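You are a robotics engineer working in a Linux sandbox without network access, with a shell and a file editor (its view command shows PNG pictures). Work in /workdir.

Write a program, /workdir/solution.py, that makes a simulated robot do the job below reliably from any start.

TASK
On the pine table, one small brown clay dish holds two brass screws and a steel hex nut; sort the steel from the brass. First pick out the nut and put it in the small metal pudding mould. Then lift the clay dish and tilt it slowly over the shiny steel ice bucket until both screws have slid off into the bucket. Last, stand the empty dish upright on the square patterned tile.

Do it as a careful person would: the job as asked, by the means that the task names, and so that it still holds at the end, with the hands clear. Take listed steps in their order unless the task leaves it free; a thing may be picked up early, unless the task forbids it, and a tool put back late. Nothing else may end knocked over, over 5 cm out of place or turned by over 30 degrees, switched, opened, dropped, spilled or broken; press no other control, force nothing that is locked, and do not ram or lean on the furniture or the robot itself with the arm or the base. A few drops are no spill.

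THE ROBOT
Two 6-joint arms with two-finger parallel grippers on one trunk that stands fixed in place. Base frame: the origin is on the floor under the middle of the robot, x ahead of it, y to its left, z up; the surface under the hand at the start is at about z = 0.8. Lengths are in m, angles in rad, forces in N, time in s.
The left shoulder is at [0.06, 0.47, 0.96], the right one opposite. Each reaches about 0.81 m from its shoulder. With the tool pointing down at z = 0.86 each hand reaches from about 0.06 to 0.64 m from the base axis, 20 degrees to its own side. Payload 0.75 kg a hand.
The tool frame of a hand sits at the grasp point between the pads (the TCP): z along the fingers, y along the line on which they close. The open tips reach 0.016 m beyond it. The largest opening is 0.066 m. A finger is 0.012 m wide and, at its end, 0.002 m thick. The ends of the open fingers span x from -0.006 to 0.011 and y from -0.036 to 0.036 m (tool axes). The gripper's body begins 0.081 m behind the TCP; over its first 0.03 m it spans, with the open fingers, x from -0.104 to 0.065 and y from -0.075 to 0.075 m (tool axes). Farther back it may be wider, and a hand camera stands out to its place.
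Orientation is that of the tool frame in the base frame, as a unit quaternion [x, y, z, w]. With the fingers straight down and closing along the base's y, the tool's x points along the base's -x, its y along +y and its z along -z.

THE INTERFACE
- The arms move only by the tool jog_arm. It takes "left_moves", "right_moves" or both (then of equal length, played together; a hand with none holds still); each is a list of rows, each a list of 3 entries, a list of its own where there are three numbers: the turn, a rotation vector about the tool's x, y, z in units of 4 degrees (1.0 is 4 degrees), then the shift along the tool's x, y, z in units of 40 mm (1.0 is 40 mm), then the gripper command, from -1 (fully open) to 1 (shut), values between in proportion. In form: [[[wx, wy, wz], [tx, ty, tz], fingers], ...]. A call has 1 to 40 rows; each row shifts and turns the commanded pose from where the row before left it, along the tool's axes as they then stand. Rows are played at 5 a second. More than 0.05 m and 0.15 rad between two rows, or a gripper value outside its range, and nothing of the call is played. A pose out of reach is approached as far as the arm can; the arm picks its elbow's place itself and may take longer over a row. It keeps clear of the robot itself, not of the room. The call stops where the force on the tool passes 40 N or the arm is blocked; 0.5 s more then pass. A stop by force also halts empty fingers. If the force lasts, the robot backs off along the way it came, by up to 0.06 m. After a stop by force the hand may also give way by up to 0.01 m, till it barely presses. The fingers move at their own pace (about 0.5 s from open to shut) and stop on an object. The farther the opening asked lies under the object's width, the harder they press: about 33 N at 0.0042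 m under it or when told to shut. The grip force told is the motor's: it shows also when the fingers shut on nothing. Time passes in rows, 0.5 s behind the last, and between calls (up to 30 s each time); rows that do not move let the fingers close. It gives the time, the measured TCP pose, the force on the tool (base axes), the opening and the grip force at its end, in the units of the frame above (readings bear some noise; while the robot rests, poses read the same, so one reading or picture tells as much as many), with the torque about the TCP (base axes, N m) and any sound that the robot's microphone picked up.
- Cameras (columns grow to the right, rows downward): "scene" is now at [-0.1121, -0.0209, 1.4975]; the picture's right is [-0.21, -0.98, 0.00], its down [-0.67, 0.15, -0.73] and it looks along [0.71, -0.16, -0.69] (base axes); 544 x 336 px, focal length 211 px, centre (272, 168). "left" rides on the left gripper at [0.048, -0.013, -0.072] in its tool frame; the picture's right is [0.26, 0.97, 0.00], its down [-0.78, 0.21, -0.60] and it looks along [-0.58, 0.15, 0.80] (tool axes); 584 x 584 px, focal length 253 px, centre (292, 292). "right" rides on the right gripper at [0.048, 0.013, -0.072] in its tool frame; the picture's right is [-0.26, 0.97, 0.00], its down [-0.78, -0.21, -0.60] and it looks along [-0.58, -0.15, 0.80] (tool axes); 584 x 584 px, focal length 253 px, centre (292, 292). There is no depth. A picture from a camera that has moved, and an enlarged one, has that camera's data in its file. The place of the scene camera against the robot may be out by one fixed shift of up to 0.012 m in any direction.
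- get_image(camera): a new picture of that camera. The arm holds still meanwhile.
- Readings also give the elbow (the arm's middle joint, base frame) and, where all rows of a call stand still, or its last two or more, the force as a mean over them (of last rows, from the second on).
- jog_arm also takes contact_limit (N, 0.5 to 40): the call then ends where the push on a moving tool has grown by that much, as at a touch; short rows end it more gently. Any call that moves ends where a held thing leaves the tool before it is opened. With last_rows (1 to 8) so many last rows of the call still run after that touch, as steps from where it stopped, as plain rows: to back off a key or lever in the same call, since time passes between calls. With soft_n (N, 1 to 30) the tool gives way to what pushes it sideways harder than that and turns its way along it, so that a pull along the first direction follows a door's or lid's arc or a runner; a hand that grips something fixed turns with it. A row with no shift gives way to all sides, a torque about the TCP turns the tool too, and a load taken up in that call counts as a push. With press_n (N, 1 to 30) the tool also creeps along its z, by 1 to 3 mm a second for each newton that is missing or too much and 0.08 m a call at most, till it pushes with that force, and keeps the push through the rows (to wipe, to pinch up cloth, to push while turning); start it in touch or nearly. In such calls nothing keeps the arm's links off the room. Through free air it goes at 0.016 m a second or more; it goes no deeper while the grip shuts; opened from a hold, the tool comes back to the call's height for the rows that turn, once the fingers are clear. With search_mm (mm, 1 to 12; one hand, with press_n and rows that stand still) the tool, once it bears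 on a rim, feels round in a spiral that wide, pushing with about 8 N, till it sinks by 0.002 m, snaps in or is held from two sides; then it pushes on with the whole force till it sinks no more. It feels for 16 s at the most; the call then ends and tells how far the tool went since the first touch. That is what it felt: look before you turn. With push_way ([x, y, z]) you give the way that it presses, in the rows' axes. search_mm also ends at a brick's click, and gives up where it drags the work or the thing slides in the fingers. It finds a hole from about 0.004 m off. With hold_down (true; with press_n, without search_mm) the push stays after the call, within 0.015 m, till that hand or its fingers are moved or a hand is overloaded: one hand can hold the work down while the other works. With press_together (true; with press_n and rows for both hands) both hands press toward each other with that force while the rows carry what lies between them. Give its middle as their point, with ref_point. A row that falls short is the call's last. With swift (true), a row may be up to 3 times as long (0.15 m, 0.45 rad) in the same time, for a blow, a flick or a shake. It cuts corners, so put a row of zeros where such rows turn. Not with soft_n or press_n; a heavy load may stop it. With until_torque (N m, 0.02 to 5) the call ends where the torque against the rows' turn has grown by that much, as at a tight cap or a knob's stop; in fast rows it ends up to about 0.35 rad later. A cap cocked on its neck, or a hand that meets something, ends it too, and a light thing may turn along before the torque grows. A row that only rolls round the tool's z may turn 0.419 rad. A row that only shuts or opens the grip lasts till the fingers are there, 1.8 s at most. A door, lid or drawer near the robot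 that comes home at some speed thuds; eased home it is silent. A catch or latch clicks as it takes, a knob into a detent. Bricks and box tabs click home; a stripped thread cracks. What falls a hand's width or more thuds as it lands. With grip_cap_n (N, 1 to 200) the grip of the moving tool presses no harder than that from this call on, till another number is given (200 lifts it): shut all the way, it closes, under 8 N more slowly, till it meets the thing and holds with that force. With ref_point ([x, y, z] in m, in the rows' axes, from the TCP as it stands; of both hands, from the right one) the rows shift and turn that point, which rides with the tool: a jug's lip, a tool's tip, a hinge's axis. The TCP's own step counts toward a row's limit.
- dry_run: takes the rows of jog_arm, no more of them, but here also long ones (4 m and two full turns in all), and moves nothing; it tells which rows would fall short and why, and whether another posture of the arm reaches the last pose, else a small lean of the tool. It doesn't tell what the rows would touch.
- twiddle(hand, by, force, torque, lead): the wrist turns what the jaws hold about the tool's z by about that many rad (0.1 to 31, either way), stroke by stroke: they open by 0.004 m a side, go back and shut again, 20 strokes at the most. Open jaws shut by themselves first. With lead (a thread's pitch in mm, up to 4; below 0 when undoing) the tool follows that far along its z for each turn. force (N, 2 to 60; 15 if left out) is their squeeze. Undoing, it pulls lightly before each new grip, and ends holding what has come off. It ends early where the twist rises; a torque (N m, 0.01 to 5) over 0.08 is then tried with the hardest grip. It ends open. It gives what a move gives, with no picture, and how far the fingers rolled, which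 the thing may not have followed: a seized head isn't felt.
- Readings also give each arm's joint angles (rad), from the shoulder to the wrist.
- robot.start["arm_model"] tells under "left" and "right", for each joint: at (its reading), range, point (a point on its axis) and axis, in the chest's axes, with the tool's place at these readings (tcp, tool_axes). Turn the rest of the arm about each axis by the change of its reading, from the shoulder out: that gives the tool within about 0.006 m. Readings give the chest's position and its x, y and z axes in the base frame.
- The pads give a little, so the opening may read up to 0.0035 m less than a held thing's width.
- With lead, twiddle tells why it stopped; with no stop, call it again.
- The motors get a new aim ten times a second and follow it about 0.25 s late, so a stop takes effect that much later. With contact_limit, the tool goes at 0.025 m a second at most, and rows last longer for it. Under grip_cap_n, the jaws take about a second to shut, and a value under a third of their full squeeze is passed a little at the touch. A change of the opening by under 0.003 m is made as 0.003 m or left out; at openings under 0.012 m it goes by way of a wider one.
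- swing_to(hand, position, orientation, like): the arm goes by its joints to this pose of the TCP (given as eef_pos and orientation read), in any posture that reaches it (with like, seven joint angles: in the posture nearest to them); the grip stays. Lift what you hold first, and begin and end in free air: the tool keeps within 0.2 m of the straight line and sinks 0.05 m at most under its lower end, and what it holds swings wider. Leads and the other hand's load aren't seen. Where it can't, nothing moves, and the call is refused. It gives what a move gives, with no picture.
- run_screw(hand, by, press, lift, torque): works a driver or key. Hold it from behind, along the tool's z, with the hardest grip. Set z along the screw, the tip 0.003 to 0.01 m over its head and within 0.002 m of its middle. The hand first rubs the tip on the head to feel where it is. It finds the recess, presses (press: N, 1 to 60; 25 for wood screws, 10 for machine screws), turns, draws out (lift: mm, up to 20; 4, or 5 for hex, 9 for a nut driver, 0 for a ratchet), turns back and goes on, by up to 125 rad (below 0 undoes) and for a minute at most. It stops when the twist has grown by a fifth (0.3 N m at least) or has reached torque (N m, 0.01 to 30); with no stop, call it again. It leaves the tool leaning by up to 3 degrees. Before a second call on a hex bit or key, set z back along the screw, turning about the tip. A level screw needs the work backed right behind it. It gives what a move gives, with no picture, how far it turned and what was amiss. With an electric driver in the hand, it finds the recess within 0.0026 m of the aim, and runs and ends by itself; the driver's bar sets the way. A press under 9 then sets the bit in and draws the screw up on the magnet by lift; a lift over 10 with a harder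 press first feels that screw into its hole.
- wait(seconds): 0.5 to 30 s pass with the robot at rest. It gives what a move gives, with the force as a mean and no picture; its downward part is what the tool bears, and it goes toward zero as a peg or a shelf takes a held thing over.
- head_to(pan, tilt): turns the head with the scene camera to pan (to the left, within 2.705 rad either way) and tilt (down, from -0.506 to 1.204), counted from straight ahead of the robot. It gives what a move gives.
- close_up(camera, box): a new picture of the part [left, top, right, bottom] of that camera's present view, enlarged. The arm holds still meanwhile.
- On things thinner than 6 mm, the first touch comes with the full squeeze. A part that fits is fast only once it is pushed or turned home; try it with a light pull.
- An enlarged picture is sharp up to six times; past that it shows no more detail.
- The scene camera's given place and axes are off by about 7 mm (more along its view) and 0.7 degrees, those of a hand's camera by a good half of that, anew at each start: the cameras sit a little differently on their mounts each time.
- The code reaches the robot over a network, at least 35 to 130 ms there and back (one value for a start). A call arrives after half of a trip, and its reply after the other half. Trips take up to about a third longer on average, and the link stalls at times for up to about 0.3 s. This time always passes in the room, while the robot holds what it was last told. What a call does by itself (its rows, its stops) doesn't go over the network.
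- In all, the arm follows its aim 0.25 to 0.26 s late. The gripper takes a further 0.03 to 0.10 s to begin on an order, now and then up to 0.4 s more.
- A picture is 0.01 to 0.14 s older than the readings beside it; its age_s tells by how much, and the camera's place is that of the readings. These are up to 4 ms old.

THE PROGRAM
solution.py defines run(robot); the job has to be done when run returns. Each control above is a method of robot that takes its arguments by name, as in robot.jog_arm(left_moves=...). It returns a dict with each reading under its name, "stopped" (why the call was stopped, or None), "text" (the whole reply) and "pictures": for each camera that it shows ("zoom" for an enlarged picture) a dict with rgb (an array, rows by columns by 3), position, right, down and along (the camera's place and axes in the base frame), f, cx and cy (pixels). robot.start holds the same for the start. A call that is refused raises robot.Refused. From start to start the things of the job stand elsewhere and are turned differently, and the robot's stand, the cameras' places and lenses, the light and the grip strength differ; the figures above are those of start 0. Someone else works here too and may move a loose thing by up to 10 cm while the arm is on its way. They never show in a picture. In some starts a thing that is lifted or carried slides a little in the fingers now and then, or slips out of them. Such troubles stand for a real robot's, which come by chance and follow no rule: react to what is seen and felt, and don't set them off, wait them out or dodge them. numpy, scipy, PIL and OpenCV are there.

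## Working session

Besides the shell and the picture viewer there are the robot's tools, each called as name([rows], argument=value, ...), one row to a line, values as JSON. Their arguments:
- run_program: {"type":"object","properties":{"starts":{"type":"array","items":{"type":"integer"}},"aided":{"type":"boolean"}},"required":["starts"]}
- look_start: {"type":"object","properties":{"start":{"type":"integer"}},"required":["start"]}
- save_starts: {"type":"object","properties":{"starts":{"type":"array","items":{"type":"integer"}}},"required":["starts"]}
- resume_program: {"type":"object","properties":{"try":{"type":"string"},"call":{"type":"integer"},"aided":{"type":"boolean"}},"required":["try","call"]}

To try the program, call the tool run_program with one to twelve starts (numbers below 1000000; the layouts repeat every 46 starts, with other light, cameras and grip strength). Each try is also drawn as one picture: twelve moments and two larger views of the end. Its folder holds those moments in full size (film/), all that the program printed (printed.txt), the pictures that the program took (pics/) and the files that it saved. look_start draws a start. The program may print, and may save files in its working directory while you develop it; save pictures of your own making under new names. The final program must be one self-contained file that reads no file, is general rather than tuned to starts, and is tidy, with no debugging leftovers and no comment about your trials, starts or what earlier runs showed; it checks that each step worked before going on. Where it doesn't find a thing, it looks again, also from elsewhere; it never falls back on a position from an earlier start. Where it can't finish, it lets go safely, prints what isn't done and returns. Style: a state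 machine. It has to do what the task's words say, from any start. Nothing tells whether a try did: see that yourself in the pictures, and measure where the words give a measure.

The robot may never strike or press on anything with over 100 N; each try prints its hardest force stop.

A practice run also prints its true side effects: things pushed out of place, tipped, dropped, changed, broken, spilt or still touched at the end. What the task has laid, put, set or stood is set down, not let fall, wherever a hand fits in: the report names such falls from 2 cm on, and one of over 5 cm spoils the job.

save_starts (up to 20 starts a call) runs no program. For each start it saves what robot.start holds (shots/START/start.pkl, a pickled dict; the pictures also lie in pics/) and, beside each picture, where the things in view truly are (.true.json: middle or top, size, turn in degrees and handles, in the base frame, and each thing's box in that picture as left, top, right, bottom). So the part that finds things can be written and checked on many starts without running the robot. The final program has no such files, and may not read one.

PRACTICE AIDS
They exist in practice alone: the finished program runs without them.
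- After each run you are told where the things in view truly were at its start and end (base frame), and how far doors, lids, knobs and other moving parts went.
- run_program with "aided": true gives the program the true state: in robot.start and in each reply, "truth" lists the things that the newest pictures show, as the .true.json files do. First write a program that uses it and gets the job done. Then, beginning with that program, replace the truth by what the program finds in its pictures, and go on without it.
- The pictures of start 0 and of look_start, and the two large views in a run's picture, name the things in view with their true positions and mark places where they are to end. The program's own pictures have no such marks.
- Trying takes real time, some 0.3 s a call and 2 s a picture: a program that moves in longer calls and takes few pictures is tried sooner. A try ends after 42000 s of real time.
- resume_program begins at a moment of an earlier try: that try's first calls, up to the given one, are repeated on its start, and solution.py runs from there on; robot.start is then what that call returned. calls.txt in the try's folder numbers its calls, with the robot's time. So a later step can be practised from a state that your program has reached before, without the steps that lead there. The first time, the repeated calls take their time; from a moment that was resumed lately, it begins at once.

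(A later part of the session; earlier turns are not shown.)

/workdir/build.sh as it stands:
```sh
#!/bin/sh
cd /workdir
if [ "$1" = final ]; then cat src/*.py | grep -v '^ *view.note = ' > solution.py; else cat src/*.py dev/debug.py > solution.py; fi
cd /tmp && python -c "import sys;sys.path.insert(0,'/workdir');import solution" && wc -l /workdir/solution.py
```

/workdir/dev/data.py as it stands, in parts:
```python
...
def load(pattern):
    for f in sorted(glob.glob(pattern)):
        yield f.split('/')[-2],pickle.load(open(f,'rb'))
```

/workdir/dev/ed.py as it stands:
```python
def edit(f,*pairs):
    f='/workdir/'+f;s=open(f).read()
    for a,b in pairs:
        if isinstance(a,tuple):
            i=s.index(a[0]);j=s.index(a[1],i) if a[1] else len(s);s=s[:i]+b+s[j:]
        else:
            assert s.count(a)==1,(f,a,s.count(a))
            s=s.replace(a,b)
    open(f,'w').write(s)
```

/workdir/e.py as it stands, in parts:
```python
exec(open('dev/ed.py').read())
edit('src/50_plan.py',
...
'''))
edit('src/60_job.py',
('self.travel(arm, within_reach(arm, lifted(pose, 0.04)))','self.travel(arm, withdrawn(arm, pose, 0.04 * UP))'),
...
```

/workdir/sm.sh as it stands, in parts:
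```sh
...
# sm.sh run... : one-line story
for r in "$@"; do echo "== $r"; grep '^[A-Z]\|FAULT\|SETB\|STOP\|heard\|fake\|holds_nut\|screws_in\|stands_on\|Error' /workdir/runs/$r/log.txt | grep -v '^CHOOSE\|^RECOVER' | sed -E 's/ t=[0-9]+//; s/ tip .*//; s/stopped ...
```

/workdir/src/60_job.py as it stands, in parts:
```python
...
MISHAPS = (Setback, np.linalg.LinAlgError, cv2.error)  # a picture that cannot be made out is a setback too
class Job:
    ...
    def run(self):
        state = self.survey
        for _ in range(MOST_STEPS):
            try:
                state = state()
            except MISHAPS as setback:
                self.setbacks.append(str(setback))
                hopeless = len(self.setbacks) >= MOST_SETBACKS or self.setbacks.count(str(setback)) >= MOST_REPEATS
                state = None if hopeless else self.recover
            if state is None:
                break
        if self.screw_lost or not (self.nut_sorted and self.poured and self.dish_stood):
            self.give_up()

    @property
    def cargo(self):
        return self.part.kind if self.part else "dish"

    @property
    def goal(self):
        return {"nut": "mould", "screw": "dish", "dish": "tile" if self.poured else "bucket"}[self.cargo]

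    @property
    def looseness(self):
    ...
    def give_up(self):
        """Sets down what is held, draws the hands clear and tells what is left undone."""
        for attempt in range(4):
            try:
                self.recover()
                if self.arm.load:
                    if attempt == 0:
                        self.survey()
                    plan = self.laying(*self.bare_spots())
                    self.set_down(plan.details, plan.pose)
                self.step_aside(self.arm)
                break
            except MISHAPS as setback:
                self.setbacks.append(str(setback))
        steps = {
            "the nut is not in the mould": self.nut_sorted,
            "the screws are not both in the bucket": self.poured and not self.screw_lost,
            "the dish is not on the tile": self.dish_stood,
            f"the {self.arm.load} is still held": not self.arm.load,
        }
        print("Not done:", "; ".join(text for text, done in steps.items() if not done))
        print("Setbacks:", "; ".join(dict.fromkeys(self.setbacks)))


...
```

View /workdir/v/a.png

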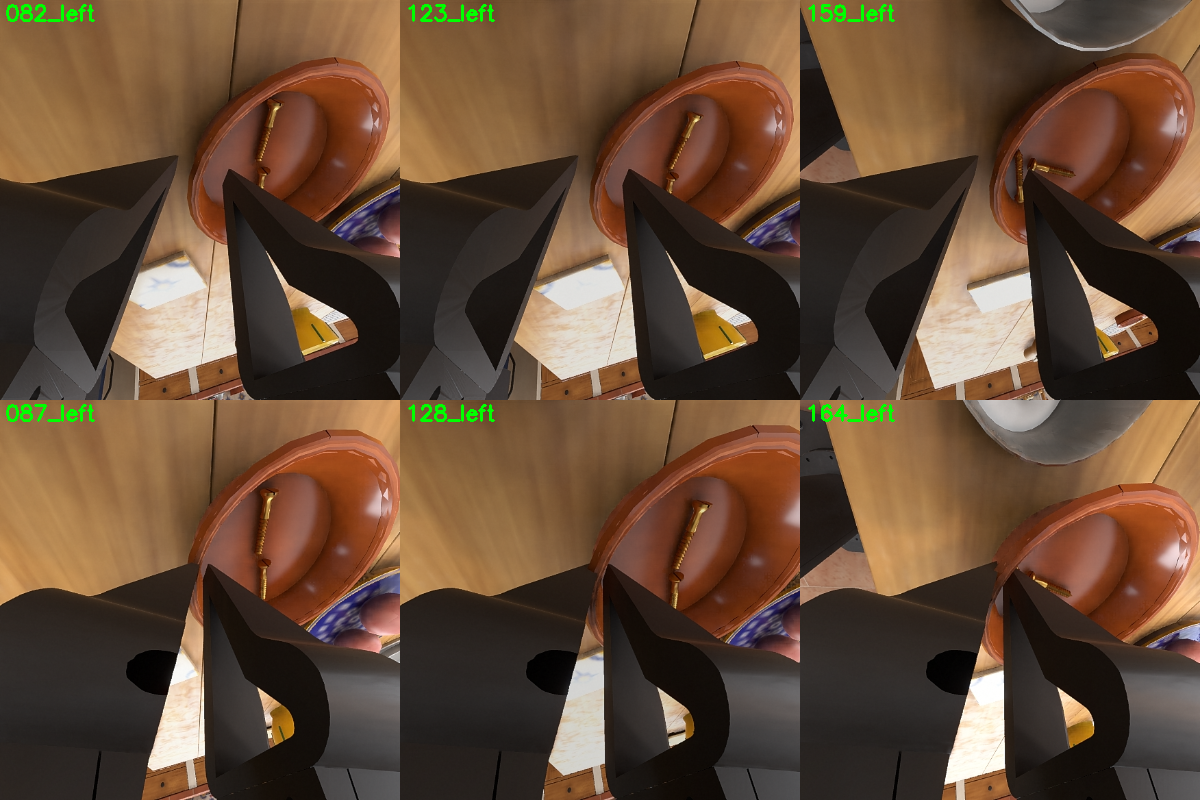

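```bash
cd /workdir && for f in runs/0[12]*/log.txt runs/03*/log.txt; do if grep -q 'slipped' $f && ! grep -q 'FAULT drop\|FAULT nut' $f; then echo "== $f"; grep -B4 -A2 'SETBACK.*slipped' $f | grep 'hold#\|STOP\|heard\|SETBACK\|gap#.*0.020\|^[A-Z]' | grep -v RECOVER | sed -E 's/ up in tool.*gap/ gap/; s/ [NSMBT]\([^)]*\)//g; s/; the commanded.*//; s/ \(the readings.*//' | cut -c1-130; fi; done 2>/dev/null | head -120
```

```text
== runs/014_start3/log.txt
SURVEY #50 t=40 left
    STOP 51 stopped in row 10 (left hand): the held thing left the tool
     51 ['heard: thud']
  !! SETBACK in survey : the nut slipped from the fingers
  gap#52 0.020 -> 0.0200 0.1 tip [0.34  0.582 0.97 ]
== runs/014_start8/log.txt
    STOP 151 stopped in row 15 (left hand): the held thing left the tool
  !! SETBACK in pour_screws : the dish slipped from the fingers
  gap#152 0.020 -> 0.0202 0.2 tip [0.483 0.127 1.022]
== runs/015_start7/log.txt
STAND_DISH #123 t=155 right
  hold#124 brass 0 [47.1 -0.   9. ] gap 0.0043 D(0.414,0.033,0.843 t1)
    STOP 125 stopped in row 7 (right hand): the held thing left the tool
  !! SETBACK in stand_dish : the dish slipped from the fingers
  gap#126 0.020 -> 0.0199 0.2 tip [ 0.414 -0.05   0.847]
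== runs/018_start10/log.txt
  hold#67 poured False [47.8 -0.  10.2] gap 0.0042 D(0.523,0.108,0.843 t1)
POUR_SCREWS #67 t=77 left
    STOP 68 stopped in row 8 (left hand): the held thing left the tool
  !! SETBACK in pour_screws : the dish slipped from the fingers
  gap#69 0.020 -> 0.0200 0.1 tip [0.479 0.113 0.944]
== runs/019_start10/log.txt
  hold#68 poured False [47.7  0.  10.2] gap 0.0042 D(0.519,0.112,0.844 t1)
POUR_SCREWS #68 t=77 left
    STOP 69 stopped in row 7 (left hand): the held thing left the tool
  !! SETBACK in pour_screws : the dish slipped from the fingers
  gap#70 0.020 -> 0.0200 0.1 tip [0.477 0.116 0.921]
== runs/019_start22/log.txt
  hold#134 poured True [50.5  0.  12.4] gap 0.0041 D(0.432,0.066,0.838 t2)
STAND_DISH #134 t=173 right
    STOP 135 stopped in row 5 (right hand): the held thing left the tool
  !! SETBACK in stand_dish : the dish slipped from the fingers
  gap#136 0.020 -> 0.0200 0.1 tip [0.391 0.041 0.855]
== runs/024_start127/log.txt
  hold#120 poured True [49.4  0.  10.1] gap 0.0068 D(0.439,0.009,0.839 t2)
STAND_DISH #120 t=152 right
    STOP 121 stopped in row 9 (right hand): the held thing left the tool
  !! SETBACK in stand_dish : the dish slipped from the fingers
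  gap#122 0.020 -> 0.0199 0.0 tip [ 0.449 -0.087  0.852]
== runs/024_start128/log.txt
  hold#141 poured False [50.   0.   8.5] gap 0.0078 D(0.566,-0.017,0.846 t6)
POUR_SCREWS #141 t=154 left
    STOP 142 stopped in row 7 (left hand): the held thing left the tool
  !! SETBACK in pour_screws : the dish slipped from the fingers
  gap#143 0.020 -> 0.0200 0.1 tip [ 0.505 -0.009  0.93 ]
== runs/024_start136/log.txt
    STOP 77 stopped in row 9 (left hand): the held thing left the tool
  !! SETBACK in glide : the dish slipped from the fingers
  gap#78 0.020 -> 0.0201 0.1 tip [0.521 0.099 0.848]
== runs/024_start137/log.txt
  hold#77 poured False [51.2 -0.  26.2] gap 0.0041 D(0.520,-0.035,0.826 t3)
HAND_OVER #77 t=81 left
    STOP 78 stopped in row 10 (left hand): the held thing left the tool
  !! SETBACK in hand_over : the dish slipped from the fingers
  gap#79 0.020 -> 0.0201 0.1 tip [ 0.441 -0.051  0.85 ]
== runs/025_start168/log.txt
  hold#80 poured False [55.5 -0.  33.9] gap 0.0039 D(0.518,0.448,0.924 t18)
POUR_SCREWS #80 t=91 left
    STOP 81 stopped in row 27 (left hand): the held thing left the tool
  !! SETBACK in pour_screws : the dish slipped from the fingers
  gap#82 0.020 -> 0.0201 0.0 tip [0.532 0.018 0.983]
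CHOOSE_WAY #352 t=370 right
PUT_PART #352 t=370 right
    STOP 353 stopped in row 12 (right hand): the held thing left the tool
  !! SETBACK in put_part : the screw slipped from the fingers
  gap#354 0.020 -> 0.0201 0.1 tip [ 0.588 -0.117  0.947]
== runs/026_start186/log.txt
  hold#115 poured False [51.2 -0.  13.3] gap 0.0079 D(0.378,-0.052,0.839 t1)
POUR_SCREWS #115 t=122 left
    STOP 116 stopped in row 8 (left hand): the held thing left the tool
  !! SETBACK in pour_screws : the dish slipped from the fingers
  gap#117 0.020 -> 0.0201 0.1 tip [ 0.322 -0.065  0.93 ]
POUR_SCREWS #148 t=158 left
    STOP 149 stopped in row 8 (left hand): the held thing left the tool
     149 ['heard: thud, thud']
  !! SETBACK in pour_screws : the dish slipped from the fingers
  gap#150 0.020 -> 0.0201 0.0 tip [ 0.296 -0.075  0.94 ]
== runs/027_start186/log.txt
  hold#490 poured False [48.3 -0.  10.6] gap 0.0043 D(0.414,-0.038,0.836 t2)
POUR_SCREWS #490 t=555 left
    STOP 491 stopped in row 7 (left hand): the held thing left the tool
  !! SETBACK in pour_screws : the dish slipped from the fingers
  gap#492 0.020 -> 0.0201 0.2 tip [ 0.36  -0.019  0.924]
== runs/027_start193/log.txt
    STOP 139 stopped in row 9 (left hand): the held thing left the tool
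  !! SETBACK in glide : the dish slipped from the fingers
  gap#140 0.020 -> 0.0200 0.1 tip [0.482 0.074 0.848]
== runs/027_start214/log.txt
  hold#336 poured True [50.8  0.   8.8] gap 0.0074 D(0.511,-0.024,0.853 t7)
STAND_DISH #336 t=407 right
    STOP 337 stopped in row 9 (right hand): the held thing left the tool
  !! SETBACK in stand_dish : the dish slipped from the fingers
  gap#338 0.020 -> 0.0199 0.1 tip [ 0.501 -0.089  0.852]
  hold#586 poured True [51.  -0.   8.3] gap 0.0072 D(0.513,-0.005,0.840 t1)
STAND_DISH #586 t=699 right
    STOP 587 stopped in row 12 (right hand): the held thing left the tool
  !! SETBACK in stand_dish : the dish slipped from the fingers
  gap#588 0.020 -> 0.0199 0.1 tip [ 0.509 -0.106  0.852]
== runs/029_start283/log.txt
  hold#74 poured False [51.   0.  13.3] gap 0.0088 D(0.519,-0.034,0.846 t1)
POUR_SCREWS #74 t=82 left
    STOP 75 stopped in row 7 (left hand): the held thing left the tool
  !! SETBACK in pour_screws : the dish slipped from the fingers
  gap#76 0.020 -> 0.0200 0.1 tip [ 0.464 -0.02   0.92 ]
== runs/029_start287/log.txt
  hold#76 poured False [47.7 -0.  10.6] gap 0.0041 D(0.519,0.097,0.845 t1)
POUR_SCREWS #76 t=79 left
    STOP 77 stopped in row 9 (left hand): the held thing left the tool
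  !! SETBACK in pour_screws : the dish slipped from the fingers
  gap#78 0.020 -> 0.0200 0.0 tip [0.474 0.106 0.953]
```

```bash
cd /workdir && ./build.sh final && cmp solution.py final_v1.py && cat runs/031_*/printed.txt | head
```

```text
1737 /workdir/solution.py
```

run_program(starts=[380,381,382,383,384,385,386,387,388,389,390,391])

```text
start 380: the program ran to its end; ended at 207 s after 166 calls; force stops 0; side effects: none; picture: runs/033_start380/film.png
truly, at the start (base frame, m): hex nut middle [0.494, 0.01, 0.81], turned 93.0 degrees; flan mould middle [0.367, 0.209, 0.824], turned 84.0 degrees; small clay dish middle [0.483, 0.01, 0.817], turned 90.0 degrees; ice bucket middle [0.523, 0.18, 0.859], turned 90.0 degrees; brass screw middle [0.475, 0.033, 0.81], turned 89.0 degrees; brass screw middle [0.482, -0.01, 0.81], turned 96.0 degrees; tile coaster middle [0.391, -0.185, 0.804], turned -15.0 degrees
truly, at the end (base frame, m): flan mould middle [0.366, 0.209, 0.824], turned 85.0 degrees; small clay dish middle [0.388, -0.181, 0.825], turned -42.0 degrees; ice bucket middle [0.523, 0.18, 0.859], turned 90.0 degrees; brass screw middle [0.531, 0.162, 0.808], turned -169.0 degrees; brass screw middle [0.532, 0.205, 0.807], turned 165.0 degrees; tile coaster middle [0.391, -0.185, 0.804], turned -15.0 degrees

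start 381: the program ran to its end; ended at 296 s after 241 calls; force stops 0; side effects: none; picture: runs/033_start381/film.png
truly, at the start (base frame, m): hex nut middle [0.581, -0.017, 0.81], turned 93.0 degrees; flan mould middle [0.449, 0.003, 0.824], turned -93.0 degrees; small clay dish middle [0.57, -0.017, 0.817], turned 90.0 degrees; ice bucket middle [0.61, 0.153, 0.859], turned 90.0 degrees; brass screw middle [0.562, 0.006, 0.81], turned 89.0 degrees; brass screw middle [0.569, -0.037, 0.81], turned 96.0 degrees; tile coaster middle [0.459, -0.197, 0.804], turned 172.0 degrees
truly, at the end (base frame, m): hex nut middle [0.455, 0.01, 0.808], turned 110.0 degrees; flan mould middle [0.449, 0.003, 0.824], turned -93.0 degrees; small clay dish middle [0.46, -0.192, 0.825], turned -17.0 degrees; ice bucket middle [0.61, 0.153, 0.859], turned 90.0 degrees; brass screw middle [0.612, 0.147, 0.807], turned 30.0 degrees; brass screw middle [0.62, 0.153, 0.815], turned 45.0 degrees; tile coaster middle [0.459, -0.197, 0.804], turned 172.0 degrees
truly, parts that move: olive pitter lever turns from 0 (shut) to 80 (open) degrees: -0 at the start, -0 to -0 on the way, -0 at the end; almond cracker lever turns from 0 (shut) to 80 (open) degrees: -0 at the start, -0 to -0 on the way, -0 at the end

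start 382: the program ran to its end; ended at 265 s after 245 calls; force stops 0; side effects: none; picture: runs/033_start382/film.png
truly, at the start (base frame, m): hex nut middle [0.455, -0.09, 0.81], turned 93.0 degrees; flan mould middle [0.369, 0.045, 0.824], turned -174.0 degrees; small clay dish middle [0.444, -0.09, 0.817], turned 90.0 degrees; ice bucket middle [0.484, 0.08, 0.859], turned 90.0 degrees; brass screw middle [0.436, -0.067, 0.81], turned 89.0 degrees; brass screw middle [0.443, -0.11, 0.81], turned 96.0 degrees; tile coaster middle [0.398, -0.297, 0.804], turned 127.0 degrees
truly, at the end (base frame, m): hex nut middle [0.377, 0.054, 0.808], turned 92.0 degrees; flan mould middle [0.369, 0.045, 0.824], turned -174.0 degrees; small clay dish middle [0.397, -0.299, 0.825], turned 5.0 degrees; ice bucket middle [0.484, 0.08, 0.859], turned 90.0 degrees; brass screw middle [0.473, 0.07, 0.807], turned -132.0 degrees; brass screw middle [0.466, 0.083, 0.812], turned -86.0 degrees; tile coaster middle [0.398, -0.297, 0.804], turned 127.0 degrees

start 383: the program ran to its end; ended at 191 s after 166 calls; force stops 0; side effects: none; picture: runs/033_start383/film.png
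truly, at the start (base frame, m): hex nut middle [0.531, -0.078, 0.81], turned 93.0 degrees; flan mould middle [0.371, 0.12, 0.824], turned -116.0 degrees; small clay dish middle [0.52, -0.078, 0.817], turned 90.0 degrees; ice bucket middle [0.56, 0.092, 0.859], turned 90.0 degrees; brass screw middle [0.512, -0.055, 0.81], turned 89.0 degrees; brass screw middle [0.519, -0.098, 0.81], turned 96.0 degrees; tile coaster middle [0.487, -0.26, 0.804], turned -105.0 degrees
truly, at the end (base frame, m): hex nut middle [0.375, 0.131, 0.808], turned 123.0 degrees; flan mould middle [0.37, 0.119, 0.824], turned -116.0 degrees; small clay dish middle [0.484, -0.257, 0.825], turned -3.0 degrees; ice bucket middle [0.56, 0.092, 0.859], turned 90.0 degrees; brass screw middle [0.53, 0.09, 0.808], turned -85.0 degrees; brass screw middle [0.559, 0.089, 0.807], turned -116.0 degrees; tile coaster middle [0.487, -0.26, 0.804], turned -105.0 degrees
truly, parts that move: olive pitter lever turns from 0 (shut) to 80 (open) degrees: -0 at the start, -0 to -0 on the way, -0 at the end; almond cracker lever turns from 0 (shut) to 80 (open) degrees: -0 at the start, -0 to -0 on the way, -0 at the end

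start 384: the program ran to its end; ended at 199 s after 171 calls; force stops 0; side effects: none; picture: runs/033_start384/film.png
truly, at the start (base frame, m): hex nut middle [0.531, -0.056, 0.81], turned 93.0 degrees; flan mould middle [0.392, 0.243, 0.824], turned 79.0 degrees; small clay dish middle [0.52, -0.057, 0.817], turned 90.0 degrees; ice bucket middle [0.56, 0.113, 0.859], turned 90.0 degrees; brass screw middle [0.512, -0.034, 0.81], turned 89.0 degrees; brass screw middle [0.519, -0.077, 0.81], turned 96.0 degrees; tile coaster middle [0.544, -0.234, 0.804], turned -142.0 degrees
truly, at the end (base frame, m): hex nut middle [0.39, 0.255, 0.808], turned 34.0 degrees; flan mould middle [0.392, 0.243, 0.824], turned 79.0 degrees; small clay dish middle [0.546, -0.235, 0.825], turned 30.0 degrees; ice bucket middle [0.56, 0.113, 0.859], turned 90.0 degrees; brass screw middle [0.556, 0.094, 0.808], turned -45.0 degrees; brass screw middle [0.534, 0.102, 0.807], turned -63.0 degrees; tile coaster middle [0.544, -0.234, 0.804], turned -142.0 degrees
truly, parts that move: almond cracker lever turns from 0 (shut) to 80 (open) degrees: -0 at the start, -0 to -0 on the way, -0 at the end

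start 385: the program ran to its end; ended at 190 s after 163 calls; force stops 0; side effects: none; picture: runs/033_start385/film.png
truly, at the start (base frame, m): hex nut middle [0.531, -0.02, 0.81], turned 93.0 degrees; flan mould middle [0.388, 0.147, 0.824], turned 133.0 degrees; small clay dish middle [0.52, -0.02, 0.817], turned 90.0 degrees; ice bucket middle [0.56, 0.15, 0.859], turned 90.0 degrees; brass screw middle [0.512, 0.003, 0.81], turned 89.0 degrees; brass screw middle [0.519, -0.04, 0.81], turned 96.0 degrees; tile coaster middle [0.503, -0.294, 0.804], turned 94.0 degrees
truly, at the end (base frame, m): flan mould middle [0.388, 0.147, 0.824], turned 133.0 degrees; small clay dish middle [0.5, -0.293, 0.825], turned -2.0 degrees; ice bucket middle [0.56, 0.15, 0.859], turned 90.0 degrees; brass screw middle [0.548, 0.151, 0.808], turned 5.0 degrees; brass screw middle [0.555, 0.123, 0.808], turned 9.0 degrees; tile coaster middle [0.503, -0.294, 0.804], turned 94.0 degrees
truly, parts that move: almond cracker lever turns from 0 (shut) to 80 (open) degrees: -0 at the start, -0 to -0 on the way, -0 at the end; olive pitter lever turns from 0 (shut) to 80 (open) degrees: -0 at the start, -0 to -0 on the way, -0 at the end

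start 386: the program ran to its end; ended at 147 s after 127 calls; force stops 0; side effects: none; picture: runs/033_start386/film.png
truly, at the start (base frame, m): flan mould middle [0.354, 0.134, 0.824], turned -108.0 degrees; small clay dish middle [0.52, 0.041, 0.817], turned 90.0 degrees; ice bucket middle [0.56, 0.211, 0.859], turned 90.0 degrees; tile coaster middle [0.378, -0.099, 0.804], turned 76.0 degrees
truly, at the end (base frame, m): hex nut middle [0.346, 0.142, 0.808], turned 68.0 degrees; flan mould middle [0.354, 0.134, 0.824], turned -108.0 degrees; small clay dish middle [0.378, -0.1, 0.825], turned 72.0 degrees; ice bucket middle [0.56, 0.211, 0.859], turned 90.0 degrees; brass screw middle [0.545, 0.205, 0.807], turned 35.0 degrees; brass screw middle [0.568, 0.221, 0.807], turned 93.0 degrees; tile coaster middle [0.378, -0.099, 0.804], turned 76.0 degrees
truly, parts that move: almond cracker lever turns from 0 (shut) to 80 (open) degrees: -0 at the start, -0 to -0 on the way, -0 at the end

start 387: the program ran to its end; ended at 243 s after 209 calls; force stops 0; side effects: none; picture: runs/033_start387/film.png
truly, at the start (base frame, m): flan mould middle [0.419, 0.242, 0.824], turned 50.0 degrees; small clay dish middle [0.52, 0.011, 0.817], turned 90.0 degrees; ice bucket middle [0.56, 0.181, 0.859], turned 90.0 degrees; tile coaster middle [0.42, -0.164, 0.804], turned -60.0 degrees
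truly, at the end (base frame, m): hex nut middle [0.416, 0.238, 0.808], turned 134.0 degrees; flan mould middle [0.418, 0.24, 0.824], turned 48.0 degrees; small clay dish middle [0.417, -0.162, 0.825], turned -6.0 degrees; ice bucket middle [0.56, 0.181, 0.859], turned 90.0 degrees; brass screw middle [0.575, 0.173, 0.808], turned 69.0 degrees; brass screw middle [0.567, 0.19, 0.813], turned -16.0 degrees; tile coaster middle [0.42, -0.164, 0.804], turned -60.0 degrees

start 388: the program ran to its end; ended at 183 s after 164 calls; force stops 0; side effects: none; picture: runs/033_start388/film.png
truly, at the start (base frame, m): hex nut middle [0.443, -0.04, 0.81], turned 93.0 degrees; flan mould middle [0.346, 0.098, 0.824], turned -43.0 degrees; small clay dish middle [0.432, -0.04, 0.817], turned 90.0 degrees; ice bucket middle [0.472, 0.13, 0.859], turned 90.0 degrees; brass screw middle [0.424, -0.017, 0.81], turned 89.0 degrees; brass screw middle [0.431, -0.06, 0.81], turned 96.0 degrees; tile coaster middle [0.427, -0.198, 0.804], turned 59.0 degrees
truly, at the end (base frame, m): hex nut middle [0.354, 0.108, 0.808], turned 102.0 degrees; flan mould middle [0.346, 0.098, 0.824], turned -43.0 degrees; small clay dish middle [0.425, -0.197, 0.825], turned 20.0 degrees; ice bucket middle [0.472, 0.13, 0.859], turned 90.0 degrees; brass screw middle [0.462, 0.139, 0.807], turned -171.0 degrees; brass screw middle [0.482, 0.158, 0.807], turned 156.0 degrees; tile coaster middle [0.427, -0.198, 0.804], turned 59.0 degrees

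start 389: the program ran to its end; ended at 214 s after 198 calls; force stops 0; side effects: none; picture: runs/033_start389/film.png
truly, at the start (base frame, m): hex nut middle [0.531, 0.068, 0.81], turned 93.0 degrees; flan mould middle [0.386, 0.143, 0.824], turned -95.0 degrees; small clay dish middle [0.52, 0.068, 0.817], turned 90.0 degrees; ice bucket middle [0.56, 0.238, 0.859], turned 90.0 degrees; brass screw middle [0.512, 0.091, 0.81], turned 89.0 degrees; brass screw middle [0.519, 0.048, 0.81], turned 96.0 degrees; tile coaster middle [0.493, -0.119, 0.804], turned -72.0 degrees
truly, at the end (base frame, m): hex nut middle [0.39, 0.143, 0.808], turned 102.0 degrees; flan mould middle [0.386, 0.143, 0.824], turned -95.0 degrees; small clay dish middle [0.498, -0.117, 0.825], turned 31.0 degrees; ice bucket middle [0.56, 0.238, 0.859], turned 90.0 degrees; brass screw middle [0.573, 0.217, 0.807], turned -150.0 degrees; brass screw middle [0.579, 0.232, 0.807], turned -147.0 degrees; tile coaster middle [0.493, -0.119, 0.804], turned -72.0 degrees

start 390: the program ran to its end; ended at 187 s after 168 calls; force stops 0; side effects: none; picture: runs/033_start390/film.png
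truly, at the start (base frame, m): hex nut middle [0.581, 0.136, 0.81], turned 93.0 degrees; flan mould middle [0.434, 0.293, 0.824], turned 4.0 degrees; small clay dish middle [0.57, 0.136, 0.817], turned 90.0 degrees; ice bucket middle [0.61, 0.306, 0.859], turned 90.0 degrees; brass screw middle [0.562, 0.159, 0.81], turned 89.0 degrees; brass screw middle [0.569, 0.116, 0.81], turned 96.0 degrees; tile coaster middle [0.54, -0.044, 0.804], turned -118.0 degrees
truly, at the end (base frame, m): hex nut middle [0.437, 0.297, 0.808], turned 63.0 degrees; flan mould middle [0.435, 0.293, 0.824], turned 5.0 degrees; small clay dish middle [0.543, -0.046, 0.825], turned 61.0 degrees; ice bucket middle [0.61, 0.306, 0.859], turned 90.0 degrees; brass screw middle [0.601, 0.321, 0.808], turned 134.0 degrees; brass screw middle [0.608, 0.299, 0.807], turned -43.0 degrees; tile coaster middle [0.54, -0.044, 0.804], turned -118.0 degrees
truly, parts that move: almond cracker lever turns from 0 (shut) to 80 (open) degrees: -0 at the start, -0 to -0 on the way, -0 at the end

start 391: the program ran to its end; ended at 156 s after 128 calls; force stops 0; side effects: none; picture: runs/033_start391/film.png
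truly, at the start (base frame, m): hex nut middle [0.531, -0.156, 0.81], turned 93.0 degrees; flan mould middle [0.37, 0.023, 0.824], turned -71.0 degrees; small clay dish middle [0.52, -0.157, 0.817], turned 90.0 degrees; ice bucket middle [0.565, 0.041, 0.859], turned 87.0 degrees; brass screw middle [0.512, -0.134, 0.81], turned 89.0 degrees; brass screw middle [0.519, -0.177, 0.81], turned 96.0 degrees; tile coaster middle [0.52, -0.415, 0.804], turned 45.0 degrees
truly, at the end (base frame, m): flan mould middle [0.372, 0.021, 0.824], turned -70.0 degrees; small clay dish middle [0.517, -0.422, 0.825], turned 76.0 degrees; ice bucket middle [0.565, 0.041, 0.859], turned 87.0 degrees; brass screw middle [0.56, 0.025, 0.807], turned 23.0 degrees; brass screw middle [0.555, 0.065, 0.807], turned -155.0 degrees; tile coaster middle [0.52, -0.415, 0.804], turned 45.0 degrees
truly, parts that move: almond cracker lever turns from 0 (shut) to 80 (open) degrees: -0 at the start, -0 to -0 on the way, -0 at the end; olive pitter lever turns from 0 (shut) to 80 (open) degrees: -0 at the start, -0 to -0 on the way, -0 at the end
```

```bash
cd /workdir && cat > mould.py <<'E'
import cv2,numpy as np,json,glob,sys
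ims=[]
for a in sys.argv[1:]:
    s,x,y=a.split(',');d=sorted(glob.glob(f'runs/*_start{s}'))[-1];m=np.array([float(x),float(y),0.81]);best=None
    for f in sorted(glob.glob(d+'/pics/*_left.json')+glob.glob(d+'/pics/*_right.json')):
        c=json.load(open(f));p=np.array(c['position'])
        if np.linalg.norm((p-m)[:2])<0.075 and p[2]<0.99 and np.linalg.norm(m-p)<0.19:
            l=np.array([c['right'],c['down'],c['along']])@(m-p)
            u=c['f']*l[:2]/l[2]+292
            if l[2]>0 and abs(u[0]-292)<110 and 60<u[1]<300: best=f,u
    f,u=best;im=np.pad(cv2.imread(f[:-4]+'png'),((150,150),(150,150),(0,0)));u=u.astype(int)+150
    im=cv2.resize(im[u[1]-140:u[1]+140,u[0]-140:u[0]+140],(200,200));cv2.putText(im,s+' '+f.split('/')[-1][:3],(3,16),0,0.55,(0,255,0),2);ims.append(im)
while len(ims)%6: ims.append(0*ims[0])
cv2.imwrite('v/a.png',np.vstack([np.hstack(ims[i:i+6]) for i in range(0,len(ims),6)]))
E
python mould.py 373,0.34,0.225 374,0.342,0.111 376,0.369,0.179 380,0.366,0.209 385,0.388,0.147 391,0.372,0.021
cat > story.py <<'E'
import sys,glob,itertools
for s in sys.argv[1:]:
    d=sorted(glob.glob(f'runs/*_start{s}'))[-1]
    k=[{'jog_arm':'j','close_up':'z','get_image':'G','head_to':'h'}[l.split()[3]] for l in open(d+'/calls.txt')]
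    print(s,''.join((lambda n:a+(str(n) if n>1 else ''))(len(list(g))) for a,g in itertools.groupby(k)))
E
python story.py 368 369 371 375 376 377 379 381 382 387 389; cat runs/033_*/printed.txt
```

```text
368 jGjGhGz11j2z4Gj3Gj5z4GjGj5Gjz6j2z4GjGj2Gj3Gj2Gzjzj3G2jz4j8z13j2Gjz13
369 jGjGhGz11j2z4Gj4Gj5z4GjGj5Gjz6j2z4GjGj3Gj3GjGzjzj3G2jz4j9z11j2Gjz11j2z4GjGjGj3Gjz4j9z13
371 jGjGhGz11j2z4Gj3Gj7z4Gj2Gj5Gjz6j2z4Gj3Gj2Gj7z11j2z4GjGj2Gj7z11j2z4GjGj3Gj3GjGzjzj3G2jz4j9z11j2Gjz11j2z4GjGj3Gj3Gjz4j7z13
375 jGjGhGz11j2z4Gj3GjGj8z4GjGj6Gjz6j2z4GjGj5Gj7z11j2z4GjGj5Gj3GjGzjzj3G2jz4j8z11j2Gjz11j2z4Gj2Gj2Gj3Gjz4j9z13
376 jGjGhGz11j2z4Gj2Gj5z4Gj2Gj5Gjz6j2z4Gj3Gj3Gj3GjGzjzj3G2jz4j9z11j2Gjz11j2z4GjGj2z11j2z4GjGj2Gj3Gjz4j8z13
377 jGjGhGz11j2z4Gj3GjGj5z4GjGj5Gjz6j2z4GjGj2Gj3Gjz4j8z6j2z4Gj2Gj3Gj3GjG2jz4j9z6j2z4Gj2Gj2Gj3GjGzjzj3G2jz4j9z11j2Gjz11j2z4Gj2Gj2Gj3Gjz4j8z13
379 jGjGhGz11j2z4Gj4GjGj5z4Gj2Gj5Gjz6j2z4GjGj4Gj3Gjz4j12z6j2z4GjGj2Gj3GjGzjzj3G2jz4j9z13j2Gjz13
381 jGjGhGz11j2z4Gj4Gj9z4Gj2Gj5Gjz6j2z4GjGj3Gj3Gjz4j9z6j2z4GjGj2Gj3Gj5z11j2z4GjGj2Gj3GjGzjzj3G2jz4j10z11j2Gjz11j2z4GjGj4Gj3Gjz4j10z13
382 jGjGhGz11j2z4Gj3Gj9z4Gj2Gj5Gjz6j2z4Gj2GjGj3GjGzjzj3G2jz4j8z11j2Gjz11j2z4Gj2Gj2Gj3Gj5z11j2z4GjGjGj2Gj3Gjz4j11z13j2z4Gj2GjGj3Gjz4j8z13
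387 jGjGhGz11j2z4Gj3Gj5z4Gj2Gj5Gjz6j2z4GjGj3Gj3GjG2jz4j11z6j2z4Gj2Gj2Gj3GjGzjzj3G2jz4j10z11j2Gjz11j2z4GjGj3Gj4Gjz4j9z13
389 jGjGhGz11j2z4Gj3Gj11z6j2z4Gj3GjGj5z4GjGj5Gjz11j2z4Gj4Gj2Gj3GjGzjzj3G2jz4j9z11j2Gjz11j2z4GjGjGj3Gjz4j8z13
```

View /workdir/v/a.png

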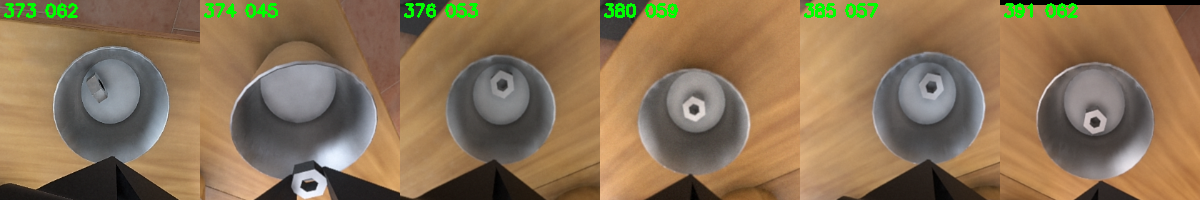

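```bash
cd /workdir && python - <<'E'
exec(open('dev/ed.py').read())
edit('src/60_job.py',
('''            except MISHAPS as setback:
                self.setbacks.append(str(setback))
                hopeless''','''            except MISHAPS as setback:
                self.report(setback)
                hopeless'''),
('''            except MISHAPS as setback:
                self.setbacks.append(str(setback))
        steps''','''            except MISHAPS as setback:
                self.report(setback)
        steps'''),
('''        print("Setbacks:", "; ".join(dict.fromkeys(self.setbacks)))
''',''),
('''    @property
    def cargo(self):''','''    def report(self, setback):
        self.setbacks.append(str(setback))
        print("Setback:", setback)

    @property
    def cargo(self):'''))
E
sed -i "/if j.setbacks and j.dish_stood: print/d" dev/debug.py
./build.sh final; ls runs/031_start374/pics | grep 'left.png' | head -8 | tr '\n' ' '; python - <<'E'
import cv2,numpy as np,glob
fs=sorted(glob.glob('/workdir/runs/031_start374/pics/*_left.png'))
fs=[f for f in fs if f.split('/')[-1][:3]>'045'][:1]
cv2.imwrite('/workdir/v/a.png',cv2.resize(cv2.imread(fs[0]),(300,300)));print(fs)
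E
```

```text
1740 /workdir/solution.py
000_left.png 002_left.png 069_left.png 072_left.png 075_left.png 081_left.png 084_left.png 094_left.png ['/workdir/runs/031_start374/pics/069_left.png']
```

View /workdir/v/a.png

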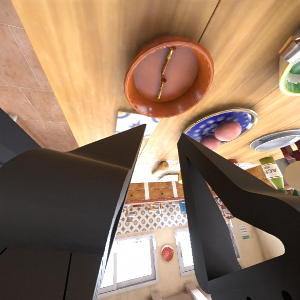

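run_program(starts=[392,393,394,395,396,397,398,399,400,401,402])

```text
start 392: the program ran to its end; ended at 183 s after 163 calls; force stops 0; side effects: none; picture: runs/034_start392/film.png
truly, at the start (base frame, m): flan mould middle [0.339, 0.096, 0.824], turned -118.0 degrees; small clay dish middle [0.447, -0.04, 0.817], turned 90.0 degrees; ice bucket middle [0.487, 0.13, 0.859], turned 90.0 degrees; brass screw middle [0.446, -0.06, 0.81], turned 96.0 degrees; tile coaster middle [0.382, -0.199, 0.804], turned -64.0 degrees
truly, at the end (base frame, m): hex nut middle [0.337, 0.096, 0.808], turned 93.0 degrees; flan mould middle [0.338, 0.096, 0.824], turned -117.0 degrees; small clay dish middle [0.378, -0.197, 0.825], turned 8.0 degrees; ice bucket middle [0.487, 0.13, 0.859], turned 90.0 degrees; brass screw middle [0.487, 0.115, 0.807], turned 23.0 degrees; brass screw middle [0.513, 0.123, 0.808], turned 84.0 degrees; tile coaster middle [0.382, -0.199, 0.804], turned -65.0 degrees

start 393: the program ran to its end; ended at 188 s after 166 calls; force stops 0; side effects: none; picture: runs/034_start393/film.png
truly, at the start (base frame, m): flan mould middle [0.425, 0.156, 0.824], turned 151.0 degrees; small clay dish middle [0.52, 0.018, 0.817], turned 90.0 degrees; ice bucket middle [0.56, 0.188, 0.859], turned 90.0 degrees; brass screw middle [0.512, 0.041, 0.81], turned 89.0 degrees; tile coaster middle [0.422, -0.157, 0.804], turned -150.0 degrees
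truly, at the end (base frame, m): hex nut middle [0.426, 0.153, 0.808], turned 95.0 degrees; flan mould middle [0.425, 0.156, 0.824], turned 151.0 degrees; small clay dish middle [0.421, -0.155, 0.825], turned -12.0 degrees; ice bucket middle [0.56, 0.188, 0.859], turned 90.0 degrees; brass screw middle [0.577, 0.171, 0.808], turned -151.0 degrees; brass screw middle [0.557, 0.204, 0.808], turned -56.0 degrees; tile coaster middle [0.422, -0.157, 0.804], turned -150.0 degrees
truly, parts that move: almond cracker lever turns from 0 (shut) to 80 (open) degrees: -0 at the start, -0 to -0 on the way, -0 at the end; olive pitter lever turns from 0 (shut) to 80 (open) degrees: -0 at the start, -0 to -0 on the way, -0 at the end

start 394: the program ran to its end; ended at 182 s after 162 calls; force stops 0; side effects: none; picture: runs/034_start394/film.png
truly, at the start (base frame, m): hex nut middle [0.581, 0.15, 0.81], turned 93.0 degrees; flan mould middle [0.39, 0.261, 0.824], turned 55.0 degrees; small clay dish middle [0.57, 0.15, 0.817], turned 90.0 degrees; ice bucket middle [0.611, 0.305, 0.859], turned 84.0 degrees; brass screw middle [0.562, 0.173, 0.81], turned 89.0 degrees; brass screw middle [0.569, 0.13, 0.81], turned 96.0 degrees; tile coaster middle [0.578, -0.027, 0.804], turned 52.0 degrees
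truly, at the end (base frame, m): hex nut middle [0.392, 0.257, 0.808], turned -2.0 degrees; flan mould middle [0.39, 0.261, 0.824], turned 55.0 degrees; small clay dish middle [0.576, -0.031, 0.825], turned 61.0 degrees; ice bucket middle [0.611, 0.305, 0.859], turned 84.0 degrees; brass screw middle [0.613, 0.305, 0.807], turned 2.0 degrees; brass screw middle [0.595, 0.316, 0.808], turned 172.0 degrees; tile coaster middle [0.578, -0.027, 0.804], turned 52.0 degrees

start 395: the program ran to its end; ended at 279 s after 251 calls; force stops 0; side effects: none; picture: runs/034_start395/film.png
truly, at the start (base frame, m): hex nut middle [0.581, -0.125, 0.81], turned 93.0 degrees; flan mould middle [0.488, 0.119, 0.824], turned -56.0 degrees; small clay dish middle [0.57, -0.126, 0.817], turned 90.0 degrees; ice bucket middle [0.61, 0.044, 0.859], turned 90.0 degrees; brass screw middle [0.562, -0.103, 0.81], turned 89.0 degrees; brass screw middle [0.569, -0.146, 0.81], turned 96.0 degrees; tile coaster middle [0.435, -0.285, 0.804], turned 69.0 degrees
truly, at the end (base frame, m): hex nut middle [0.491, 0.11, 0.808], turned 108.0 degrees; flan mould middle [0.488, 0.119, 0.824], turned -56.0 degrees; small clay dish middle [0.434, -0.282, 0.825], turned -54.0 degrees; ice bucket middle [0.61, 0.044, 0.859], turned 90.0 degrees; brass screw middle [0.616, 0.033, 0.808], turned 128.0 degrees; brass screw middle [0.603, 0.054, 0.808], turned -140.0 degrees; tile coaster middle [0.435, -0.285, 0.804], turned 69.0 degrees

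start 396: the program ran to its end; ended at 232 s after 192 calls; force stops 0; side effects: none; picture: runs/034_start396/film.png
truly, at the start (base frame, m): hex nut middle [0.531, 0.02, 0.81], turned 93.0 degrees; flan mould middle [0.34, 0.215, 0.824], turned 170.0 degrees; small clay dish middle [0.52, 0.02, 0.817], turned 90.0 degrees; ice bucket middle [0.56, 0.19, 0.859], turned 90.0 degrees; brass screw middle [0.512, 0.043, 0.81], turned 89.0 degrees; brass screw middle [0.519, 0.0, 0.81], turned 96.0 degrees; tile coaster middle [0.535, -0.141, 0.804], turned -125.0 degrees
truly, at the end (base frame, m): flan mould middle [0.34, 0.215, 0.824], turned 170.0 degrees; small clay dish middle [0.533, -0.142, 0.825], turned 10.0 degrees; ice bucket middle [0.56, 0.19, 0.859], turned 90.0 degrees; brass screw middle [0.545, 0.18, 0.807], turned -94.0 degrees; brass screw middle [0.562, 0.186, 0.807], turned -117.0 degrees; tile coaster middle [0.535, -0.141, 0.804], turned -126.0 degrees
truly, parts that move: olive pitter lever turns from 0 (shut) to 80 (open) degrees: -0 at the start, -0 to -0 on the way, -0 at the end
Setback: the right camera does not find the dish standing

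start 397: the program ran to its end; ended at 213 s after 182 calls; force stops 0; side effects: none; picture: runs/034_start397/film.png
truly, at the start (base frame, m): hex nut middle [0.531, -0.074, 0.81], turned 93.0 degrees; flan mould middle [0.363, 0.077, 0.824], turned -170.0 degrees; small clay dish middle [0.52, -0.074, 0.817], turned 90.0 degrees; ice bucket middle [0.56, 0.207, 0.859], turned 97.0 degrees; brass screw middle [0.512, -0.051, 0.81], turned 89.0 degrees; brass screw middle [0.519, -0.094, 0.81], turned 96.0 degrees; tile coaster middle [0.394, -0.234, 0.804], turned -114.0 degrees
truly, at the end (base frame, m): flan mould middle [0.364, 0.077, 0.824], turned -171.0 degrees; small clay dish middle [0.39, -0.23, 0.825], turned -47.0 degrees; ice bucket middle [0.56, 0.207, 0.859], turned 97.0 degrees; brass screw middle [0.541, 0.221, 0.808], turned -93.0 degrees; brass screw middle [0.568, 0.223, 0.807], turned -47.0 degrees; tile coaster middle [0.394, -0.234, 0.804], turned -114.0 degrees
truly, parts that move: almond cracker lever turns from 0 (shut) to 80 (open) degrees: -0 at the start, -0 to -0 on the way, -0 at the end

start 398: the program ran to its end; ended at 232 s after 200 calls; force stops 0; side effects: none; picture: runs/034_start398/film.png
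truly, at the start (base frame, m): hex nut middle [0.581, -0.06, 0.81], turned 93.0 degrees; flan mould middle [0.39, 0.063, 0.824], turned 178.0 degrees; small clay dish middle [0.57, -0.06, 0.817], turned 90.0 degrees; ice bucket middle [0.61, 0.11, 0.859], turned 90.0 degrees; brass screw middle [0.562, -0.037, 0.81], turned 89.0 degrees; brass screw middle [0.569, -0.08, 0.81], turned 96.0 degrees; tile coaster middle [0.55, -0.215, 0.804], turned 56.0 degrees
truly, at the end (base frame, m): flan mould middle [0.389, 0.063, 0.824], turned 177.0 degrees; small clay dish middle [0.545, -0.213, 0.825], turned 33.0 degrees; ice bucket middle [0.61, 0.11, 0.859], turned 90.0 degrees; brass screw middle [0.627, 0.119, 0.812], turned 167.0 degrees; brass screw middle [0.61, 0.129, 0.808], turned -119.0 degrees; tile coaster middle [0.55, -0.215, 0.804], turned 56.0 degrees
Setback: the dish slipped from the fingers

start 399: the program ran to its end; ended at 188 s after 166 calls; force stops 0; side effects: none; picture: runs/034_start399/film.png
truly, at the start (base frame, m): hex nut middle [0.531, 0.056, 0.81], turned 93.0 degrees; flan mould middle [0.394, 0.25, 0.824], turned -81.0 degrees; small clay dish middle [0.52, 0.056, 0.817], turned 90.0 degrees; ice bucket middle [0.56, 0.226, 0.859], turned 90.0 degrees; brass screw middle [0.512, 0.079, 0.81], turned 89.0 degrees; brass screw middle [0.519, 0.036, 0.81], turned 96.0 degrees; tile coaster middle [0.445, -0.144, 0.804], turned -120.0 degrees
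truly, at the end (base frame, m): flan mould middle [0.394, 0.249, 0.824], turned -81.0 degrees; small clay dish middle [0.448, -0.147, 0.825], turned -14.0 degrees; ice bucket middle [0.56, 0.226, 0.859], turned 90.0 degrees; brass screw middle [0.585, 0.228, 0.808], turned 97.0 degrees; brass screw middle [0.563, 0.204, 0.808], turned -29.0 degrees; tile coaster middle [0.445, -0.144, 0.804], turned -120.0 degrees
truly, parts that move: almond cracker lever turns from 0 (shut) to 80 (open) degrees: -0 at the start, -0 to -0 on the way, -0 at the end

start 400: the program ran to its end; ended at 222 s after 192 calls; force stops 0; side effects: none; picture: runs/034_start400/film.png
truly, at the start (base frame, m): hex nut middle [0.581, 0.003, 0.81], turned 93.0 degrees; flan mould middle [0.46, 0.214, 0.824], turned -88.0 degrees; small clay dish middle [0.57, 0.003, 0.817], turned 90.0 degrees; ice bucket middle [0.616, 0.212, 0.859], turned 90.0 degrees; brass screw middle [0.562, 0.026, 0.81], turned 89.0 degrees; tile coaster middle [0.572, -0.277, 0.804], turned -86.0 degrees
truly, at the end (base frame, m): hex nut middle [0.454, 0.216, 0.808], turned 65.0 degrees; flan mould middle [0.458, 0.213, 0.824], turned -89.0 degrees; small clay dish middle [0.579, -0.278, 0.825], turned -1.0 degrees; ice bucket middle [0.616, 0.212, 0.859], turned 90.0 degrees; tile coaster middle [0.572, -0.277, 0.804], turned -86.0 degrees
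truly, parts that move: almond cracker lever turns from 0 (shut) to 80 (open) degrees: -0 at the start, -0 to -0 on the way, -0 at the end
Not done: the screws are not both in the bucket

start 401: the program ran to its end; ended at 184 s after 161 calls; force stops 0; side effects: none; picture: runs/034_start401/film.png
truly, at the start (base frame, m): flan mould middle [0.359, 0.339, 0.824], turned 82.0 degrees; small clay dish middle [0.451, 0.06, 0.817], turned 90.0 degrees; ice bucket middle [0.491, 0.23, 0.859], turned 90.0 degrees; brass screw middle [0.443, 0.083, 0.81], turned 89.0 degrees; tile coaster middle [0.473, -0.106, 0.804], turned -138.0 degrees
truly, at the end (base frame, m): hex nut middle [0.367, 0.339, 0.808], turned 71.0 degrees; flan mould middle [0.359, 0.339, 0.824], turned 82.0 degrees; small clay dish middle [0.469, -0.111, 0.825], turned -2.0 degrees; ice bucket middle [0.491, 0.23, 0.859], turned 90.0 degrees; brass screw middle [0.489, 0.25, 0.808], turned 4.0 degrees; brass screw middle [0.474, 0.242, 0.808], turned 180.0 degrees; tile coaster middle [0.473, -0.106, 0.804], turned -138.0 degrees

start 402: the program ran to its end; ended at 146 s after 126 calls; force stops 0; side effects: none; picture: runs/034_start402/film.png
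truly, at the start (base frame, m): hex nut middle [0.581, 0.168, 0.81], turned 93.0 degrees; flan mould middle [0.396, 0.398, 0.824], turned 163.0 degrees; small clay dish middle [0.57, 0.168, 0.817], turned 90.0 degrees; ice bucket middle [0.61, 0.338, 0.859], turned 90.0 degrees; brass screw middle [0.562, 0.191, 0.81], turned 89.0 degrees; brass screw middle [0.569, 0.148, 0.81], turned 96.0 degrees; tile coaster middle [0.477, -0.041, 0.804], turned -119.0 degrees
truly, at the end (base frame, m): hex nut middle [0.398, 0.399, 0.808], turned 92.0 degrees; flan mould middle [0.396, 0.398, 0.824], turned 163.0 degrees; small clay dish middle [0.477, -0.036, 0.825], turned 60.0 degrees; ice bucket middle [0.61, 0.338, 0.859], turned 90.0 degrees; brass screw middle [0.614, 0.349, 0.807], turned 113.0 degrees; brass screw middle [0.603, 0.356, 0.808], turned 113.0 degrees; tile coaster middle [0.477, -0.041, 0.804], turned -119.0 degrees
```

```bash
cd /workdir; python story.py 395 396 397 398 400; ls runs/034_start400/pics | grep 'left.png\|right.png' | tr '\n' ' '
```

```text
395 jGjGhGz11j2z4Gj4Gj7z4j9z11j2z4Gj2Gj2Gj11z4Gj3Gj5Gjz6j2z4GjGj3Gj3Gjz4j9z6j2z4GjGjGj3GjGzjzj3G2jz4j8z11j2Gjz11j2z4Gj2Gj2Gj3Gjz4j9z13
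396 jGjGhGz11j2z4Gj2Gj9z4GjGj5Gjz6j2z4GjGj3Gj3GjGzjzj3G2jz4j9z11j2Gjz11j2z4Gj3Gj2z11j2z4GjGj4Gj3Gjz4j9z13
397 jGjGhGz11j2z4Gj3Gj8z4GjGj6Gjz6j2z4GjGj2Gj3Gj2Gzjzj3G2jz4j8z11j2Gjz11j2Gjz11j2z4GjGj3Gj3Gjz4j9z13
398 jGjGhGz11j2z4Gj3Gj6z4GjGj5Gjz6j2z4GjGj3Gj3Gj5z11j2z4GjGj5Gj3GjGzjzj3G2jz4j10z11j2Gjz11j2z4GjGj3Gj3Gjz4j8z13
400 jGjGhGz11j2z4Gj3GjGj5z4Gj2Gj5Gjz6j2z4GjGj4Gj4GjGzjzj3G2jz4j9z11j2Gjz11j2GjGjGj2GjGjz11j2z4Gj2GjGj3Gjz4j8z13j
000_left.png 000_right.png 002_left.png 004_right.png 027_left.png 032_left.png 034_left.png 046_left.png 049_left.png 057_left.png 073_left.png 075_left.png 081_left.png 087_left.png 090_left.png 100_left.png 101_left.png 133_left.png 150_left.png 152_left.png 155_left.png 158_right.png 161_right.png 181_right.png 184_right.png 187_right.png 191_right.png 
```

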